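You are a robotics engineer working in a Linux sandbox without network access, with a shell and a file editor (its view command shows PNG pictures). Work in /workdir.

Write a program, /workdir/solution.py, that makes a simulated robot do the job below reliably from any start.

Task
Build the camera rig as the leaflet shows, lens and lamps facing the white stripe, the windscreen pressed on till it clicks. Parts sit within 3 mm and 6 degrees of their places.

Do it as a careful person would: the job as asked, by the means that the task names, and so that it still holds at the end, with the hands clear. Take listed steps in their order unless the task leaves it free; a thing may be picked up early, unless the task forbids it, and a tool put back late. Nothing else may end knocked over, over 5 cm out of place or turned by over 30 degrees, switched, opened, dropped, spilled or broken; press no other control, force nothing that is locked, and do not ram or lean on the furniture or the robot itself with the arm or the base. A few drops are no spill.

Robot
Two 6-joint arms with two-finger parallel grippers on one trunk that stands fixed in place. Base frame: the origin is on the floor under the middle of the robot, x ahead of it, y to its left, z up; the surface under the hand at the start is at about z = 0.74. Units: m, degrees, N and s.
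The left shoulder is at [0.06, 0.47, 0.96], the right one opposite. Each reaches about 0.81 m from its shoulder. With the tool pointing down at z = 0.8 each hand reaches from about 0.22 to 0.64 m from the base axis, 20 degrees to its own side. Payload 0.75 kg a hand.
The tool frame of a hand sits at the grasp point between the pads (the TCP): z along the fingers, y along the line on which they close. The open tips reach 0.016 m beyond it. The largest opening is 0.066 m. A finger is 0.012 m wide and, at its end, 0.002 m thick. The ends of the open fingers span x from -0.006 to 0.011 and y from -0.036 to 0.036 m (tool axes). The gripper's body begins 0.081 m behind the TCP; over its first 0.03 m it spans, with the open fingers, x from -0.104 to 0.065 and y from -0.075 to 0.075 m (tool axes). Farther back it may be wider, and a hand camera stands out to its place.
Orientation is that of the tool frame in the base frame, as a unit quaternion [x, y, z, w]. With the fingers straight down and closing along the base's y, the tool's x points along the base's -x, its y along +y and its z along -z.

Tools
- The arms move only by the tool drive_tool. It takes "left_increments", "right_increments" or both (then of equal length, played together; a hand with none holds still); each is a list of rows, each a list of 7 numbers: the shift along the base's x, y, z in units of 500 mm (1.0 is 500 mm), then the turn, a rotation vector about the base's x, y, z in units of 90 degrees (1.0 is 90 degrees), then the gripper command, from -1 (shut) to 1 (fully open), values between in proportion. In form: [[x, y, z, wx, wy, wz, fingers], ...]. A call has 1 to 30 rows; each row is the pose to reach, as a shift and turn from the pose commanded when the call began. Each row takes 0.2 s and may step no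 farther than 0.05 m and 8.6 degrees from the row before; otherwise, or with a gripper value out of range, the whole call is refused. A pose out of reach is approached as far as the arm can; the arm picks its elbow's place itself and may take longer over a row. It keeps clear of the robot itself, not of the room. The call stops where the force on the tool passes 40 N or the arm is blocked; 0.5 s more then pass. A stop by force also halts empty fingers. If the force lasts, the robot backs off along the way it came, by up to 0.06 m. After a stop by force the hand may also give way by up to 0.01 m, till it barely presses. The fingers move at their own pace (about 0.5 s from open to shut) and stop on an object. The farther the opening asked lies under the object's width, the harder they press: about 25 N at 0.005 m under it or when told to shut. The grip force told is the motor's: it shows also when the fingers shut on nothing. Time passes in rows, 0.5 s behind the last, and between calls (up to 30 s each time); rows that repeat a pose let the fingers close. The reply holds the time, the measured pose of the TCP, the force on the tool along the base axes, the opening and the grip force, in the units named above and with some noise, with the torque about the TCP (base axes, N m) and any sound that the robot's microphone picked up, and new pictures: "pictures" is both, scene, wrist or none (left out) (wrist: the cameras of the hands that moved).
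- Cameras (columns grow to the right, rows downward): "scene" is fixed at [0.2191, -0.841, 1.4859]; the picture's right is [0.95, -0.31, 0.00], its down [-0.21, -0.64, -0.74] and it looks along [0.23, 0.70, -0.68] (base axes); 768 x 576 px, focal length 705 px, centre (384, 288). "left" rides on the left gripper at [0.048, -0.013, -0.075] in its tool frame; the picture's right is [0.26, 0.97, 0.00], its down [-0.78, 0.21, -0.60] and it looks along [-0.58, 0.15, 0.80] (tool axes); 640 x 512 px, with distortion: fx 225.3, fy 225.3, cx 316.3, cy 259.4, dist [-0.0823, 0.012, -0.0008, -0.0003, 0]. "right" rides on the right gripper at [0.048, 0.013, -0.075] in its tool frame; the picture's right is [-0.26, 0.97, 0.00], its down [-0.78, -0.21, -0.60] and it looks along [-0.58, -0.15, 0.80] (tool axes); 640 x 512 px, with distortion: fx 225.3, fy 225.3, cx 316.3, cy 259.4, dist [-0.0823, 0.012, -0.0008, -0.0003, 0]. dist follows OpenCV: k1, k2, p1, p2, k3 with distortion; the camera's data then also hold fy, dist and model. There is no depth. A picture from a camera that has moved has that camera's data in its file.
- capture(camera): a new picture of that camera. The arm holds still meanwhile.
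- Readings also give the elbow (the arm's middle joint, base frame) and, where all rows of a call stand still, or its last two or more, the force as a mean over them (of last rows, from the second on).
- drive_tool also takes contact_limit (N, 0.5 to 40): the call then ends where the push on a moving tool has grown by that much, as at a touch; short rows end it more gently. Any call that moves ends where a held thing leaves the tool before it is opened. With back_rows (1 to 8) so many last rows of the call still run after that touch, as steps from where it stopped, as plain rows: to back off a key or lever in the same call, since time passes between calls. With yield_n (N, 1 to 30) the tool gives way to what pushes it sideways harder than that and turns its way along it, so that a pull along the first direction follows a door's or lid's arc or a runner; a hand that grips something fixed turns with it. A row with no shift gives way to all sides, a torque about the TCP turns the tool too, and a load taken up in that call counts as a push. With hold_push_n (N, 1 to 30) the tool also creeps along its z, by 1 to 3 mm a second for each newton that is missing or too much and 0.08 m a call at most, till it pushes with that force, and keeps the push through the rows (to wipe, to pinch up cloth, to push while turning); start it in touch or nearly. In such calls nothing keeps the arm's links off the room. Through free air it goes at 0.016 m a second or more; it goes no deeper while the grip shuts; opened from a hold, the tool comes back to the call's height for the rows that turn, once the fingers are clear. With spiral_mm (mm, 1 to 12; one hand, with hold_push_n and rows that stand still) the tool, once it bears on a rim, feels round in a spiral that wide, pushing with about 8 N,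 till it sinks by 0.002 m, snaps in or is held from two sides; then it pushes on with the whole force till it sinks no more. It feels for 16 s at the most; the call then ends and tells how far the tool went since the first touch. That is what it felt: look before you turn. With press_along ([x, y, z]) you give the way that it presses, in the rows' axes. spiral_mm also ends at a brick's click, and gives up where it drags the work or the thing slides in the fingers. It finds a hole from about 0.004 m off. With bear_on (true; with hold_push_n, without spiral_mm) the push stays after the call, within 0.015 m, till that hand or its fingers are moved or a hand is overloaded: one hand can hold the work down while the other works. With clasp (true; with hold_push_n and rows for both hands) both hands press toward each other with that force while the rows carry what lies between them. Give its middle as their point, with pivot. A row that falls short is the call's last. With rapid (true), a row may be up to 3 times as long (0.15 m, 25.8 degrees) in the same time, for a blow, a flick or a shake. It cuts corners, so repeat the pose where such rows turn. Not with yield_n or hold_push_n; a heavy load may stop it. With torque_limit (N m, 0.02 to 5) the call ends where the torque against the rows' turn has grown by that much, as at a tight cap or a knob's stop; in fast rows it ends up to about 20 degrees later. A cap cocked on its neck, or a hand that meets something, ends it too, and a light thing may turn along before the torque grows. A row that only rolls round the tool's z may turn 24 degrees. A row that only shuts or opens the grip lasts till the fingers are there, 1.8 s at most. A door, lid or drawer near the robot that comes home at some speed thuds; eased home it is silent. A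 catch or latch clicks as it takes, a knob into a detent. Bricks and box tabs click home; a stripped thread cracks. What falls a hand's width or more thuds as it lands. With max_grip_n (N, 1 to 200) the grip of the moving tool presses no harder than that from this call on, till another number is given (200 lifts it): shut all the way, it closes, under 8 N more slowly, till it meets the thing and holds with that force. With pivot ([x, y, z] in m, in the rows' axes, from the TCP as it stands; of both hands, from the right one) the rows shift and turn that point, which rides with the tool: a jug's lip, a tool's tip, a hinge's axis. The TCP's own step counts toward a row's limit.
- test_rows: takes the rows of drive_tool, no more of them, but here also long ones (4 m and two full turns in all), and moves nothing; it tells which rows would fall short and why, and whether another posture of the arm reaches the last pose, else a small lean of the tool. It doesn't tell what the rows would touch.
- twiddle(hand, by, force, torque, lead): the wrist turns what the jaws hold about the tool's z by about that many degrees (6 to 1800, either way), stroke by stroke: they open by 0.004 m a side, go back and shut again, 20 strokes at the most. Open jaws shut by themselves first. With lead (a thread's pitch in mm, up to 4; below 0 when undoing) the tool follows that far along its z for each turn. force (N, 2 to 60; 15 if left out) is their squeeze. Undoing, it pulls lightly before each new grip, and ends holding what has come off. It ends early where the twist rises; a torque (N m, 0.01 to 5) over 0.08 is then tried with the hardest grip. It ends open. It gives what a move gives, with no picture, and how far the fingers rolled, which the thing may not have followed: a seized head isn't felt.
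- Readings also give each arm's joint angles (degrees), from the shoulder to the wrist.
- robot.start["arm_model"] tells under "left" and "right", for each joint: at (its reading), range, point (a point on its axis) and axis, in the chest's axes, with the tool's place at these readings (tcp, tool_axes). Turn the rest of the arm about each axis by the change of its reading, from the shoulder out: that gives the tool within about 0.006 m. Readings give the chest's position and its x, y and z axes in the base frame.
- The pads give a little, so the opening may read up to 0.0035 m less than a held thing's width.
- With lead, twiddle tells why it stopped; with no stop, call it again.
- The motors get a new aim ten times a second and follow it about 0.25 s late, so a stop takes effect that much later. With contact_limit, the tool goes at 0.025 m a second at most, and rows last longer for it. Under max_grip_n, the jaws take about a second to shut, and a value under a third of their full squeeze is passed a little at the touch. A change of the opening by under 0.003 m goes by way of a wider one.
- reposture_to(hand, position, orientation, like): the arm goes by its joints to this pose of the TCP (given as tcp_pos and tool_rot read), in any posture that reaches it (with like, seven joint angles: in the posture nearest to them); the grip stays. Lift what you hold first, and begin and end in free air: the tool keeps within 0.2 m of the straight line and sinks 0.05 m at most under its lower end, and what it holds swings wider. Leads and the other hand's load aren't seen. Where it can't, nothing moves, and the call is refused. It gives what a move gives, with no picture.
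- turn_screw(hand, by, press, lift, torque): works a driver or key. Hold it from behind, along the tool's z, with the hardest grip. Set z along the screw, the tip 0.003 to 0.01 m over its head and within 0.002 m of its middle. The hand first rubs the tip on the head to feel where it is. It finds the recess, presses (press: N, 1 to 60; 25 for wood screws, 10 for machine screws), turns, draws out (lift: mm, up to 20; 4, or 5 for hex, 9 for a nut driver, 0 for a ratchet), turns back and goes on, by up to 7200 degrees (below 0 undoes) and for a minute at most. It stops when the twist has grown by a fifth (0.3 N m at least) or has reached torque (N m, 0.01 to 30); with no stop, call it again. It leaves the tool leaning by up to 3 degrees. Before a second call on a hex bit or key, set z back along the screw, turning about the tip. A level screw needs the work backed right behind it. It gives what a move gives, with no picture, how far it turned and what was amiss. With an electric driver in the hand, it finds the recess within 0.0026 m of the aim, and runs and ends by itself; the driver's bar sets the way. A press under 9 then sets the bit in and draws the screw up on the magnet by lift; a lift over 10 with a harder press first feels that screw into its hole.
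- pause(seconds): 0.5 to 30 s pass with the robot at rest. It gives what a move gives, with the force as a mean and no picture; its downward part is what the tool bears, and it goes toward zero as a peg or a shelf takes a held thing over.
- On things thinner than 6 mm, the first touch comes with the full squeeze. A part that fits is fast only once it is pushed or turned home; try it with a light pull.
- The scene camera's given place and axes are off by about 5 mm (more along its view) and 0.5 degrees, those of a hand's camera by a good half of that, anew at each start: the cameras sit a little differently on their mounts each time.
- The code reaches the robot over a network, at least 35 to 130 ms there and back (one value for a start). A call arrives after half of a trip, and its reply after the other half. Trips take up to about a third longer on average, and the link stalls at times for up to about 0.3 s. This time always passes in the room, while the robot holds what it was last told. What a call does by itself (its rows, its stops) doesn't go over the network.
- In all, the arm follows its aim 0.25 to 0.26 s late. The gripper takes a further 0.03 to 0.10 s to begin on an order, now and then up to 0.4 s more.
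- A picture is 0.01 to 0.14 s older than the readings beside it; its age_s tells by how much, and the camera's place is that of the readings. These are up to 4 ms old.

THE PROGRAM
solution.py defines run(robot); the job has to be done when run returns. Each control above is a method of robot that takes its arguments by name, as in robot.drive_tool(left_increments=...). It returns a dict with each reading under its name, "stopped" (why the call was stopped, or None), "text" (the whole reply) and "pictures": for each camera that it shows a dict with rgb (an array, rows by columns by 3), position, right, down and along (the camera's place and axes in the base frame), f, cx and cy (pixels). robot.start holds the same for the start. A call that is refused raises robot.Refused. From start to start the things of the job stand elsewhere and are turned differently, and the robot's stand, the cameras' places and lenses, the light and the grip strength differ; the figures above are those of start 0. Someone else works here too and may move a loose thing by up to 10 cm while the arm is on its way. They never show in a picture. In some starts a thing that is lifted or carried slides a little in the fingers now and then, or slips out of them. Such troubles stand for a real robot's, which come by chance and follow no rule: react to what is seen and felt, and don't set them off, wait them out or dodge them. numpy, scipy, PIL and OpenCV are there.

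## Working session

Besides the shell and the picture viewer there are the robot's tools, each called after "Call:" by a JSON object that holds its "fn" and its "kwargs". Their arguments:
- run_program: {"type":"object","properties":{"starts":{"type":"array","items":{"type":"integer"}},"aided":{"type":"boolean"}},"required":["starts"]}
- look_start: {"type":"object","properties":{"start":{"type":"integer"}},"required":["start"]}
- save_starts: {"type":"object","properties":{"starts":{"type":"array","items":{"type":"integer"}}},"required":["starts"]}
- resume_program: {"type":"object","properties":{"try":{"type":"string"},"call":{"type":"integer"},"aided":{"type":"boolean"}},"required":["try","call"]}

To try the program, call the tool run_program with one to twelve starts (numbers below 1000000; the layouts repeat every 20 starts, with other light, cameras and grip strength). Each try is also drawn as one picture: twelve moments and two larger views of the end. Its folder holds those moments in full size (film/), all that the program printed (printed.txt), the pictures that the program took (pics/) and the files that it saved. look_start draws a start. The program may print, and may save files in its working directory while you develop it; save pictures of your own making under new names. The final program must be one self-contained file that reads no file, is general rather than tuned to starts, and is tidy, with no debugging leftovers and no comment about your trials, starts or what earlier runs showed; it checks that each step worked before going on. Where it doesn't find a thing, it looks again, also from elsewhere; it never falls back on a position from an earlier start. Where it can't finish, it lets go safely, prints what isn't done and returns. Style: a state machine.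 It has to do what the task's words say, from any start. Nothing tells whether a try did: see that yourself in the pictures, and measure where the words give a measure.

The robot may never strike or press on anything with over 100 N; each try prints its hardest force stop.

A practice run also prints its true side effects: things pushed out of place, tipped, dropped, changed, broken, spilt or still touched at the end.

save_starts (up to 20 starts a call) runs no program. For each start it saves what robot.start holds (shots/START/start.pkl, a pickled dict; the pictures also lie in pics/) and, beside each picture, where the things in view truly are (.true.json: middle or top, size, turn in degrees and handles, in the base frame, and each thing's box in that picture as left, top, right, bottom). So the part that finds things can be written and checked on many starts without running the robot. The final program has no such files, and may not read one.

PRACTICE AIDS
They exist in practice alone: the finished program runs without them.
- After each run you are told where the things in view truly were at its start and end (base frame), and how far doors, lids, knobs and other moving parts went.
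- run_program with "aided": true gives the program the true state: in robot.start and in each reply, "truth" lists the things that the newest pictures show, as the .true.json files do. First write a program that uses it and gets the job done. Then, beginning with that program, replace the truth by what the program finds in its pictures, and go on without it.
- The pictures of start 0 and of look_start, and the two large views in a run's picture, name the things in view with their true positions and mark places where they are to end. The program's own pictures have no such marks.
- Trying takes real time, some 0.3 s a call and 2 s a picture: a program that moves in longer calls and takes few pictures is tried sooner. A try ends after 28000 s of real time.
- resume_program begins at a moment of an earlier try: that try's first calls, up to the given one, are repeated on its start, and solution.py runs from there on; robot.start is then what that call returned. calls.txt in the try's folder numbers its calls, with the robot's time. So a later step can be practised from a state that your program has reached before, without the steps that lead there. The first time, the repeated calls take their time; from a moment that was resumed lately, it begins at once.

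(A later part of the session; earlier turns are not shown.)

View /workdir/v/a.png

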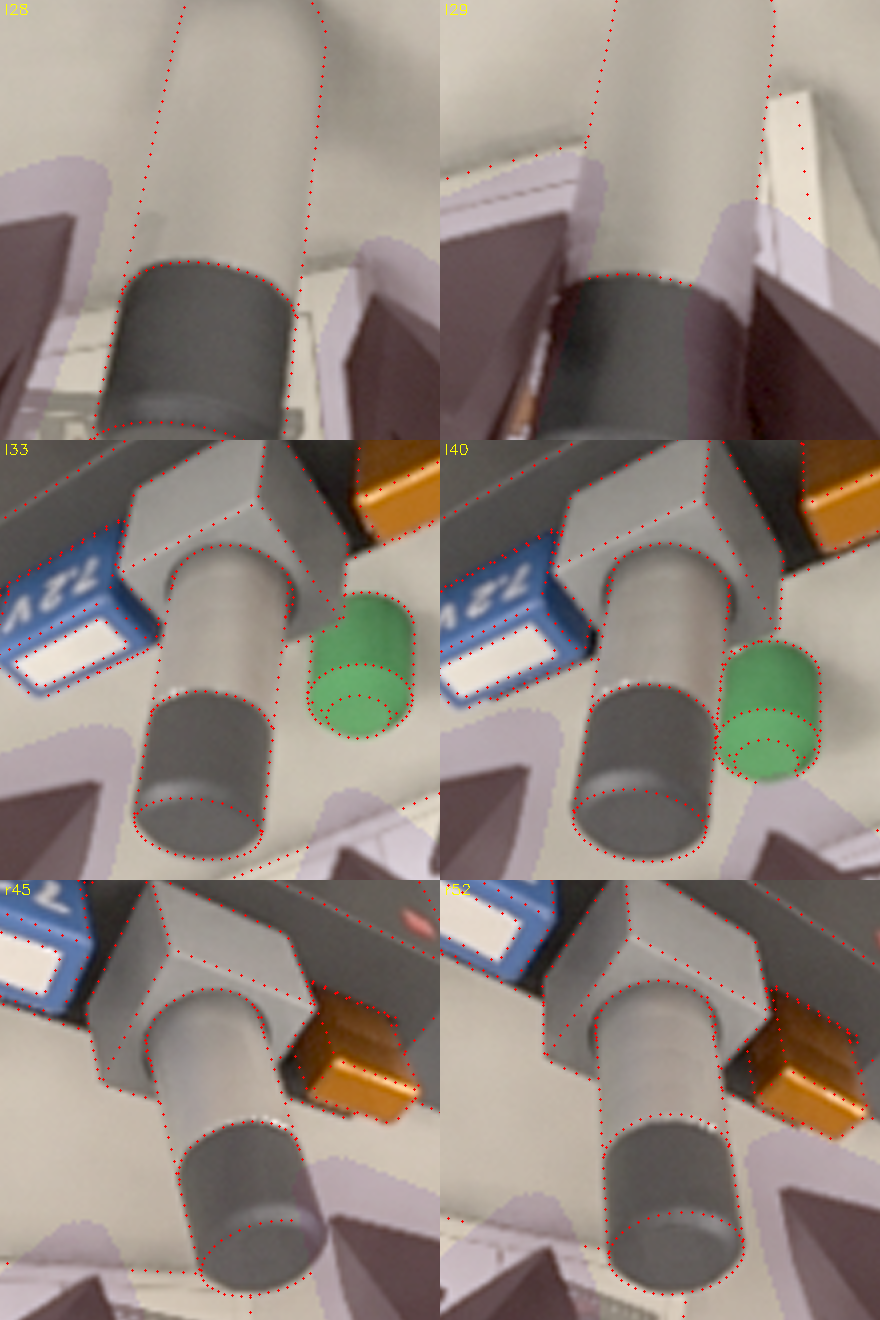

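```bash
cd /workdir && wc -l src/* && cat src/a_geometry.py src/b_shapes.py
```

```text
   189 src/a_geometry.py
   293 src/b_shapes.py
   208 src/c_view.py
   175 src/d_belief.py
   177 src/e_world.py
   320 src/f_finder.py
   355 src/g_planner.py
   157 src/h_arms.py
   551 src/i_job.py
  2425 total
"""Builds the camera rig of the leaflet with two arms.

Every thing on the table has a wire model. One Kalman filter fits these models to the edges in
the pictures and learns at the same time how the hands and cameras differ from their readings.
A planner picks the hand and grasp for each part, with a stop on the table where one grasp won't
do. A state machine fetches, fits and checks the parts in the leaflet's order.
"""
import collections
import contextlib
import dataclasses
import enum
import functools
import itertools
from dataclasses import dataclass

import cv2
import numpy as np
from scipy.spatial import ConvexHull
from scipy.spatial.transform import Rotation

MM = 1e-3
DEG = np.pi / 180
TABLE_Z = 0.74
UP = np.array([0.0, 0.0, 1.0])
HANDS = ("left", "right")


# ---------------------------------------------------------------- poses

def turn(vector):
    return Rotation.from_rotvec(np.reshape(vector, (-1, 3))).as_matrix().reshape(np.shape(vector) + (3,))


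def axis_turn(axis, angle):
    """Rotation matrices about a coordinate axis; the angle may be an array."""
    angle = np.asarray(angle, float)
    R = np.zeros(angle.shape + (3, 3))
    i, j = (axis + 1) % 3, (axis + 2) % 3
    R[..., axis, axis] = 1
    R[..., i, i] = R[..., j, j] = np.cos(angle)
    R[..., j, i] = np.sin(angle)
    R[..., i, j] = -R[..., j, i]
    return R


def rot_x(angle):
    return axis_turn(0, angle)


def rot_y(angle):
    return axis_turn(1, angle)


def rot_z(angle):
    return axis_turn(2, angle)


def pose(R=np.eye(3), p=(0.0, 0.0, 0.0)):
    p = np.asarray(p, float)
    T = np.zeros(np.broadcast_shapes(R.shape[:-2], p.shape[:-1]) + (4, 4))
    T[..., :3, :3], T[..., :3, 3], T[..., 3, 3] = R, p, 1
    return T


def inv(T):
    R = np.swapaxes(T[..., :3, :3], -1, -2)
    return pose(R, -(R @ T[..., :3, 3:])[..., 0])


def apply(T, points):
    """Points moved by a pose, or rows of points by each of a stack of poses."""
    return points @ np.swapaxes(T[..., :3, :3], -1, -2) + (T[:3, 3] if T.ndim == 2 else T[..., None, :3, 3])


def shifted(T, shift):
    return pose(T[..., :3, :3], T[..., :3, 3] + shift)


def backed(T, distance):
    """A tool pose drawn back along its fingers."""
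    return shifted(T, -distance * T[..., :3, 2])


def nudge(T, twist):
    """T shifted by twist[:3] and turned about its own origin by twist[3:]."""
    return pose(turn(twist[..., 3:]) @ T[..., :3, :3], T[..., :3, 3] + twist[..., :3])


def gap(A, B):
    """The twist that nudges B to A."""
    return np.r_[A[:3, 3] - B[:3, 3], Rotation.from_matrix(A[:3, :3] @ B[:3, :3].T).as_rotvec()]


def lever(R, origin):
    """Maps a twist about origin, in the axes R, to a twist about the base frame's origin."""
    M = np.zeros((6, 6))
    M[:3, :3] = M[3:, 3:] = R
    M[:3, 3:] = np.cross(origin, R.T).T
    return M


def unit(v):
    return v / np.maximum(norm(v), 1e-12)[..., None]


def norm(v):
    return np.sqrt(np.einsum("...i,...i", v, v))


def spread(*sigmas):
    """Six standard deviations, three in mm and three in degrees, in SI units."""
    values = np.repeat(sigmas, 3) if len(sigmas) == 2 else np.array(sigmas, float)
    return values * np.repeat([MM, DEG], 3)


def aimed(heading, tilt):
    """The tool's rotation with the fingers leaning from straight down toward a heading."""
    return rot_z(heading) @ rot_y(np.pi - np.asarray(tilt))


# ---------------------------------------------------------------- arm kinematics

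UPPER_ARM = np.array([0.0595, 0.0, 0.3])
FOREARM = 0.3
HAND_LENGTH = 0.1998
JOINT_LOW = np.array([-60, -70, 27, -130, 10, -171]) * DEG      # the part of each joint's range that is used
JOINT_HIGH = np.array([110, 67, 160, 130, 118, 171]) * DEG


class Chain:
    """Kinematics of one arm. Joint vectors and poses may be stacked."""

    def __init__(self, shoulder, sign):
        self.shoulder, self.sign = np.array(shoulder, float), sign

    def frames(self, q):
        """Elbow, wrist, tool pose and the six joint axes."""
        s = self.sign
        waist = rot_z(s * q[..., 0])
        upper = waist @ rot_y(q[..., 1])
        fore = upper @ rot_y(q[..., 2])
        rolled = fore @ rot_z(s * q[..., 3])
        R = rolled @ rot_y(q[..., 4]) @ rot_z(s * q[..., 5])
        elbow = self.shoulder + upper @ UPPER_ARM
        wrist = elbow + fore[..., 2] * FOREARM
        axes = [s * waist[..., 2], waist[..., 1], waist[..., 1], s * fore[..., 2], rolled[..., 1], s * R[..., 2]]
        return elbow, wrist, pose(R, wrist + R[..., 2] * HAND_LENGTH), np.stack(axes, -2)

    def forward(self, q):
        return self.frames(q)[2]

    def pivots(self, elbow, wrist):
        return np.stack(np.broadcast_arrays(self.shoulder, self.shoulder, elbow, wrist, wrist, wrist), -2)

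    def jacobian(self, q, point=None):
        """Twist per joint, about the TCP or another point that rides with the tool."""
        elbow, wrist, T, axes = self.frames(q)
        point = T[:3, 3] if point is None else point
        return np.r_[np.cross(axes, point - self.pivots(elbow, wrist)).T, axes.T]

    def weight_torque(self, q):
        """Rough torque of the arm's own weight on each joint."""
        elbow, wrist, T, axes = self.frames(q)
        links = ((0.8, (self.shoulder + elbow) / 2, 2), (0.7, (elbow + wrist) / 2, 3),
                 (1.0, wrist + T[..., :3, :3] @ [-0.01, 0, 0.09], 6))
        pivots, sideways = self.pivots(elbow, wrist), np.cross(axes, UP)
        return sum(9.81 * mass * ((centre[..., None, :] - pivots) * sideways).sum(-1) * (np.arange(6) < joints)
                   for mass, centre, joints in links)

    def inverse(self, T):
        """Joint angles with the elbow up; NaN where the pose is out of reach."""
        w = T[..., :3, 3] - T[..., :3, 2] * HAND_LENGTH - self.shoulder
        upper, offset = norm(UPPER_ARM), np.arctan2(UPPER_ARM[0], UPPER_ARM[2])
        cosine = (norm(w) ** 2 - upper ** 2 - FOREARM ** 2) / (2 * upper * FOREARM)
        cosine = np.where(np.abs(cosine) <= 1, cosine, np.nan)
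        bend = np.arccos(cosine)
        waist = np.arctan2(w[..., 1], w[..., 0])
        shoulder = (np.arctan2(norm(w[..., :2]), w[..., 2]) - offset
                    - np.arctan2(FOREARM * np.sin(bend), upper + FOREARM * cosine))
        M = np.swapaxes(rot_z(waist) @ rot_y(shoulder + bend + offset), -1, -2) @ T[..., :3, :3]
        return np.stack([self.sign * waist, shoulder, bend + offset,
                         self.sign * np.arctan2(M[..., 1, 2], M[..., 0, 2]),
                         np.arccos(M[..., 2, 2].clip(-1, 1)),
                         self.sign * np.arctan2(M[..., 2, 1], -M[..., 2, 0])], -1)

    @staticmethod
    def leeway(q):
        """Smallest distance of a joint from its limit or from a singular posture."""
        return np.nan_to_num(np.minimum(q - JOINT_LOW, JOINT_HIGH - q).min(-1), nan=-1.0)


# ---------------------------------------------------------------- models of the things (mm)

def rect(width, depth, z, x=0.0, y=0.0):
    return np.array([[x + i * width / 2, y + j * depth / 2, z] for i, j in ((-1, -1), (1, -1), (1, 1), (-1, 1))])


def ring(radius, z, x=0.0, y=0.0, corners=20):
    angles = np.arange(corners) * 2 * np.pi / corners
    return np.c_[x + radius * np.cos(angles), y + radius * np.sin(angles), np.full(corners, z)]


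def upright(points):
    """A flat outline stood up to face along y."""
    return points[:, [0, 2, 1]]


def box_corners(box):
    return np.array(list(itertools.product(*box.T)))


def evenly(weights, count):
    """So many indices, spread in proportion to the weights."""
    return np.searchsorted(np.cumsum(weights), (np.arange(count) + 0.5) / count * weights.sum())


class Shape:
    """A thing made of convex solids and pockets. Its foot is at z = 0 and its front faces -y."""

    def __init__(self, symmetry=1):
        self.symmetry = symmetry        # turns about z that leave it the same; 0 for a round thing
        self.edges = np.zeros((0, 2, 3))
        self.ridges, self.facings = np.zeros((0, 4, 3)), np.zeros((0, 2, 3))    # edges of boxes, and their faces
        self.solids, self.tubes, self.boxes = [], [], []
        self.spots, self.tones = np.zeros((0, 3)), np.zeros(0, int)
        self.templates = {}

    def lines(self, starts, ends):
        self.edges = np.r_[self.edges, np.stack([starts, ends], 1) * MM]
        return self

    def outline(self, points):
        return self.lines(points, np.roll(points, -1, 0))

    def solid(self, points, sign=1):
        self.solids.append((np.unique(ConvexHull(points * MM).equations.round(7), axis=0), sign))
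        if sign > 0:
            self.boxes.append(np.array([points.min(0), points.max(0)]) * MM)
        return self

    def spot(self, points, tone):
        self.spots = np.r_[self.spots, np.reshape(points, (-1, 3)) * MM]
        self.tones = np.r_[self.tones, np.full(len(self.spots) - len(self.tones), TONES.index(tone))]
        return self

    def patch(self, corners, tone, margin=0.0):
        """Colour samples on a quadrilateral; they replace those that lay there."""
        if margin:
            inside = ((self.spots > (corners.min(0) - margin) * MM) & (self.spots < (corners.max(0) + margin) * MM))
            self.spots, self.tones = self.spots[~inside.all(1)], self.tones[~inside.all(1)]
        if tone:
            sides = corners[[1, 3]] - corners[0]
            a, b = ((np.arange(n) + 0.5) / n for n in np.ceil(np.sqrt(norm(sides)) / 1.8).astype(int))
            self.spot(corners[0] + a[:, None, None] * sides[0] + b[:, None] * sides[1], tone)
        return self

    def decal(self, corners, tone):
        return self.outline(corners).patch(corners, tone, 2.5)

    def box(self, width, depth, z0, z1, tone, rounding=0.0, x=0.0, y=0.0):
        """A box whose edges are rounded with a radius."""
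        low, high = rect(width, depth, z0, x, y), rect(width, depth, z1, x, y)
        for face in [low, high] + [np.array([low[i], low[i - 1], high[i - 1], high[i]]) for i in range(4)]:
            self.patch(face, tone)
        middle, half = (low[0] + high[2]) / 2, (high[2] - low[0]) / 2
        self.solid(middle + box_corners(np.outer([-1, 1], half - 0.3 * rounding)))
        self.boxes[-1] = np.array([low[0], high[2]]) * MM
        for axis, *signs in itertools.product(range(3), (-1, 1), (-1, 1)):
            along, *faces = np.roll(np.eye(3), -axis, 0) * np.c_[[1, *signs]]
            core = middle + (np.outer([-1, 1], along) + sum(faces)) * (half - rounding)
            self.ridges = np.r_[self.ridges, [np.r_[core, np.multiply(faces, rounding)] * MM]]
            self.facings = np.r_[self.facings, [faces]]
        return self

    def pocket(self, width, depth, floor, top, x=0.0, y=0.0, chamfer=1.0, tone=None):
        throat = rect(width, depth, top - chamfer, x, y)
        mouth = rect(width + 2 * chamfer, depth + 2 * chamfer, top, x, y)
        self.solid(np.r_[rect(width, depth, floor, x, y), throat], -1).outline(throat)
        if chamfer:
            self.solid(np.r_[throat, mouth], -1).outline(mouth)
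        return self.patch(mouth, tone, 1.0)

    def tube(self, low, high, tone):
        """A cylinder or cone between two rings."""
        centres = low.mean(0), high.mean(0)
        self.tubes.append(tuple(v * MM for v in (*centres, norm(low[0] - centres[0]), norm(high[0] - centres[1]))))
        self.spot([low[::2] * t + high[::2] * (1 - t) for t in (0.25, 0.5, 0.75)], tone)
        self.spot([(end[::5] + end.mean(0)) / 2 for end in (low, high)], tone)
        return self.outline(low).outline(high).solid(np.r_[low, high])

    @property
    def bounds(self):
        boxes = np.array(self.boxes)
        return boxes[:, 0].min(0), boxes[:, 1].max(0)

    @property
    def centre(self):
        return np.mean(self.bounds, 0)

    @property
    def radius(self):
        low, high = self.bounds
        return norm(high - low) / 2

    def edges_from(self, eye):
        """The edges as seen from the eye, and how well each is placed; on round surfaces they shift with the view."""
        facing = (self.facings * (eye - self.ridges[:, :1])).sum(2)
        crease = (facing > 0).all(1, keepdims=True)
        out = (unit(np.where(crease, 1, np.abs(facing[:, ::-1])))[..., None] * self.ridges[:, 2:]).sum(1)
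        edges = [self.ridges[:, :2] + out[:, None], self.edges]
        for a, b, radius_a, radius_b in self.tubes:
            axis = unit(b - a)
            radial = (eye - a) - axis * ((eye - a) @ axis)
            cosine = min(radius_a / max(norm(radial), 1e-9), 0.99)
            for side in (1, -1):
                n = unit(radial) * cosine + side * np.cross(axis, unit(radial)) * np.sqrt(1 - cosine ** 2)
                edges.append([[a + n * radius_a, b + n * radius_b]])
        edges = np.concatenate(edges)
        trust = (facing > 0).any(1) / (1 + crease[:, 0] * (norm(out) / MM) ** 2)
        return edges, np.r_[trust, np.ones(len(edges) - len(trust))]

    def hides(self, eye, points, depth=0.5 * MM):
        """Whether the sight lines to the points run through the thing."""
        rays, through = points - eye, np.zeros(len(points))
        for planes, sign in self.solids:
            slope = rays @ planes[:, :3].T
            slope[np.abs(slope) < 1e-12] = 1e-12
            t = -(planes[:, :3] @ eye + planes[:, 3]) / slope
            enter, leave = np.where(slope < 0, t, 0).max(1), np.where(slope > 0, t, 1).min(1)
            through += sign * (leave.clip(None, 1) - enter.clip(0)).clip(0)
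        return through * norm(rays) > depth

    def rests(self):
        """The ways it can lie on a flat surface, with its middle over the origin; upright comes first."""
        sides = [rot_z(k * np.pi / 2) for k in range(4 // (self.symmetry or 4))]
        turns = [np.eye(3), *(rot_x(np.pi / 2) @ side for side in sides), rot_x(np.pi)]
        corners = box_corners(np.array(self.bounds) * [[1, 1, 0], [1, 1, 1]])
        return [pose(R, -np.r_[(R @ self.boxes[0].mean(0))[:2], (corners @ R[2]).min()]) for R in turns]

    def template(self, heading, height):
        """A fixed number of edge samples and colour spots, as seen from a direction (in steps of 15 degrees)."""
        if (heading, height) not in self.templates:
            direction = rot_z(heading * 15 * DEG) @ rot_y(-height * 15 * DEG) @ [1, 0, 0]
            distance = 0.3 + 2 * self.radius
            eye = self.centre + distance * direction
            points, along, weights = self.edge_samples(eye, self.radius / distance / 10)
            some = evenly(np.sqrt(weights), 60)
            shown = ~self.hides(eye, self.spots, 1.2 * MM) + 1e-9
            spots = evenly(shown / np.sqrt(np.bincount(self.tones, shown)[self.tones]), 24)
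            self.templates[heading, height] = np.r_[points[some], self.spots[spots]], along[some], self.tones[spots]
        return self.templates[heading, height]

    def edge_samples(self, eye, spacing):
        """Visible points on the edges, an angle `spacing` apart, with the edges' directions and weights."""
        edges, trust = self.edges_from(eye)
        along = edges[:, 1] - edges[:, 0]
        counts = np.ceil(norm(along) / norm(edges.mean(1) - eye) / spacing).astype(int).clip(1, 70) * (trust > 0)
        which = np.repeat(np.arange(len(edges)), counts)
        t = (np.arange(len(which)) - np.repeat(np.cumsum(counts) - counts, counts) + 0.5) / counts[which]
        points, along = edges[which, 0] + along[which] * t[:, None], unit(along)[which]
        keep = ~self.hides(eye, points) & (norm(np.cross(along, unit(points - eye))) > 0.2)
        return points[keep], along[keep], (trust / (1 + counts / 6))[which[keep]]


# Colours against the table's, as ranges of three logarithms: brightness, red over blue, green over both.
TONE_RANGES = {
    "dark": ((-9, -0.7), (-0.22, 0.15), (-0.08, 0.08)), "grey": ((-1.3, -0.2), (-0.2, -0.025), (-0.05, 0.05)),
    "white": ((-0.45, 9), (-0.2, 0.12), (-0.06, 0.06)), "pale": ((-0.8, 9), (-0.15, 0.55), (-0.06, 0.1)),
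    "red": ((-9, 0), (0.15, 9), (-9, -0.11)), "blue": ((-9, 0), (-9, -0.22), (-0.3, 0.02)),
    "green": ((-9, 0), (-0.6, 0.2), (0.18, 9)), "amber": ((-9, 0.3), (0.75, 9), (0.06, 9)),
    "orange": ((-9, 0), (0.75, 9), (-0.05, 9)), "wood": ((-1.3, 0.1), (0.25, 0.75), (0, 0.13)),
    "glass": ((-1.25, 0), (0.08, 0.55), (0, 0.2))}
TONES = tuple(TONE_RANGES)


def rack(side):
    shape = Shape().box(170, 130, 0, 18, "wood")
    shape.pocket(19, 19, 6, 18, 50 * side, 40, 0).pocket(70, 5, 6, 18, -40 * side, 40, 0)
    if side > 0:
        shape.outline(ring(11, 18, 60, -30.5))
        return shape.pocket(35, 17.5, 6, 18, 5, -30.5, 0).pocket(35, 17.5, 6, 18, -55, -30.5, 0)
    shape.pocket(24, 12, 6, 18, -58.5, -30.5, 0)
    return shape.pocket(30, 17, 6, 18, 0, -30.5, 0).pocket(35, 17, 6, 18, 58, -30.5, 0)


def on_leaflet(points):
    """A flat outline laid on the leaning leaflet."""
    return points @ rot_x(60.3 * DEG).T - [0, 96, 0]


def make_shapes():
    base = Shape().box(340, 119.5, 0, 22, "dark", 0.7).decal(rect(331, 10.3, 22.1, 0, -52), "white")
    base.pocket(51, 39, 14, 22).pocket(28.8, 14.8, 8, 22, 85, -30)
    base.pocket(16.5, 16.5, 6, 22, -135).pocket(16.5, 16.5, 6, 22, 135)

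    camera = Shape().box(118, 41.6, 0, 66, "dark", 0.4)
    camera.tube(upright(ring(24.3, -20.8, 0, 34.8)), upright(ring(24.3, -50.2, 0, 34.8)), "dark")
    camera.boxes[1:] = [np.array([[-a, -51, 35 - b], [a, -21, 35 + b]]) * MM
                        for a, b in ((25, 11), (22.5, 18), (18, 22.5), (11, 25))]
    camera.pocket(33.8, 15.8, 36, 66, 36).pocket(18.8, 18.8, 56, 66, -3).pocket(22.8, 10.8, 44, 66, -40)

    lamp = Shape().box(80, 36, 18, 74, "dark", 1.0).box(31, 30.6, 0, 18.7, "dark")
    lamp.pocket(33.8, 15.8, 44, 74, 0, 5).pocket(68.8, 3.8, 26, 74, 0, -11.5)
    window = upright(rect(59, 35, -18.05, 0, 49.7))
    lamp.outline(window).patch(window, "glass", 1.0)

    holder = Shape(4).box(28, 28, 13, 34, "grey", 0.2).box(18, 18, 0, 14, "grey", 1.4)
    holder.outline(ring(10.4, 33)).solid(np.r_[ring(10.4, 17), ring(11.4, 34)], -1).patch(rect(18, 18, 34), None, 2.0)

    remote = Shape(2).box(27.4, 12.8, 0, 56, "white", 1.9)
    for y in (-7.3, 7.3):
        remote.outline(upright(ring(6.8, y, 0, 42, 12))).patch(upright(rect(14, 14, y, 0, 42)), None, 2.0)
        remote.patch(upright(rect(9, 9, y, 0, 42)), "red")

    sheet, drawing = on_leaflet(rect(420, 300, 0, 0, 154.5)), on_leaflet(rect(143, 50, 0, 118.5, 48))
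    leaflet = Shape().outline(sheet).outline(drawing).solid(on_leaflet(np.r_[rect(410, 290, 0, 0, 154.5),
                                                                             rect(410, 290, -2, 0, 154.5)]))
    leaflet.boxes = [np.array([[-210, z * 0.57 - 96, z], [210, 96, z + 22]]) * MM for z in range(0, 265, 22)]
    plan = Shape().outline(drawing).patch(drawing, "dark").patch(on_leaflet(rect(143, 8, 0, 118.5, 16)), "white")
    plan.patch(on_leaflet(rect(143, 8, 0, 118.5, 80)), "white").boxes.append(drawing[::2] * MM)

    return {
        "leaflet": leaflet, "plan": plan, "base": base, "camera": camera, "lamp": lamp, "holder": holder, "remote": remote,
        "left rack": rack(1), "right rack": rack(-1),
        "riser": Shape(2).box(50, 38, 0, 26.3, "red", 1.2).patch(rect(30, 18, 26), None, 2.0)
                         .box(29.6, 17.7, 26, 36, "pale"),
        "battery": Shape(2).box(33, 15, 0, 48, "blue", 2.0).decal(rect(24.3, 8.2, 47.8), "white"),
        "drive": Shape(2).box(21.8, 9.4, 0, 44, "orange", 0.6),
        "microphone": Shape(0).tube(ring(10.1, 0), ring(10.1, 45.3), "pale")
                              .tube(ring(10.1, 45.3), ring(10.1, 64), "dark"),
        "windscreen": Shape(0).tube(ring(18, 0), ring(18, 33), "green").tube(ring(18, 33), ring(11, 40), "green"),
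        "pole": Shape(4).box(15.5, 15.5, 0, 85, "pale", 0.3),
        "filter": Shape(2).box(68, 3, 0, 54, "amber").box(29.5, 5.7, 54, 70, "amber", 0.4),
    }


SHAPES = make_shapes()

# What stands in the racks: kind and the place of its foot.
RACK_STOCK = {"left rack": (("pole", (50, 40, 6)), ("filter", (-40, 40, 6))),
              "right rack": (("pole", (-50, 40, 6)), ("filter", (40, 40, 6)), ("drive", (-58.5, -30.5, 6)))}
STOCK = {"base": 1, "left rack": 1, "right rack": 1, "leaflet": 1, "camera": 1, "lamp": 2, "riser": 1, "windscreen": 1,
         "battery": 3, "holder": 1, "microphone": 1, "remote": 1, "pole": 2, "filter": 2, "drive": 1}

# A finger in the tool's axes with its pad at y = 0: two convex hulls, and its sharp edges.
FINGER_HULLS = (
    np.array([[-1, -0.3, 17], [12, -0.3, 17], [-1, 2.5, 17], [12, 2.5, 17],
              [-22, 5, -40], [23, 3, -42], [-22, 12, -40], [-13, 24, -42], [19, 24, -42]]) * MM,
    np.array([[-22, 5, -40], [23, 3, -42], [28, 4, -48], [30, 5, -57], [22, 6, -75], [-22, 6, -62], [-19, 6, -75],
              [23, 24, -42], [28, 25, -48], [30, 26, -57], [20, 33, -75], [-15, 33, -75]]) * MM)
FINGER_EDGES = np.array([[[10.9, 0.55, 16.4], [1.45, 0.28, 15.75]], [[-1.13, 0.14, 15.55], [-20.7, 5.52, -38.8]],
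                         [[9.29, 1.24, 13.9], [16.2, 15.7, -20.0]]])


def sphere_grid(xs, ys, zs, radius):
    return [(x, y, z, radius) for x in xs for y in ys for z in zs]


# Spheres (x, y, z, radius) that fill a finger, and the rest of the hand.
FINGER_SPHERES = np.array(
    sphere_grid((2, 6, 10), (1.2,), (15,), 1.2) + sphere_grid((0, 5, 10), (2.7,), (9,), 2.5)
    + sphere_grid((-2, 4, 10), (5,), (1,), 3.7) + sphere_grid((-5, 3, 10), (7.5,), (-9,), 5)
    + sphere_grid((-8, 1, 10), (10.5,), (-22,), 7.5) + sphere_grid((-11, 1, 13), (15,), (-39,), 10)
    + sphere_grid((-8, 16), (19,), (-60,), 14)) * MM
HAND_SPHERES = np.array(
    sphere_grid((-20, 20), (-55, -28, 0, 28, 55), (-100,), 21) + sphere_grid((-85, -55), (-15, 15), (-102, -132), 21)
    + sphere_grid((48,), (-12, 12), (-92,), 19) + sphere_grid((0,), (-35, 35), (-130,), 38)
    + sphere_grid((0,), (0,), (-165, -205), 42)) * MM
PLATFORM = np.array([[-0.25, -0.61, 0.78], [0.18, 0.61, 0.835]])        # the plate that the arms stand on
BOTH_FINGERS = np.array([[1, 1, 1], [1, -1, 1]])


def on_fingers(points, opening):
    """Points of the finger model on both fingers, in the tool's axes."""
    return np.stack([(points + [0, opening / 2, 0]) * side for side in BOTH_FINGERS])


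def hand_spheres(openings):
    """Centres and radii of the spheres of a whole hand, for one opening or several; the body has a margin."""
    spheres = np.r_[FINGER_SPHERES, FINGER_SPHERES * [1, -1, 1, 1], HAND_SPHERES + [0, 0, 0, 4 * MM]]
    side = np.repeat([1, -1, 0], [len(FINGER_SPHERES), len(FINGER_SPHERES), len(HAND_SPHERES)])
    return spheres[:, :3] + np.multiply.outer(openings, np.outer(side, [0, 0.5, 0])), spheres[:, 3]
```

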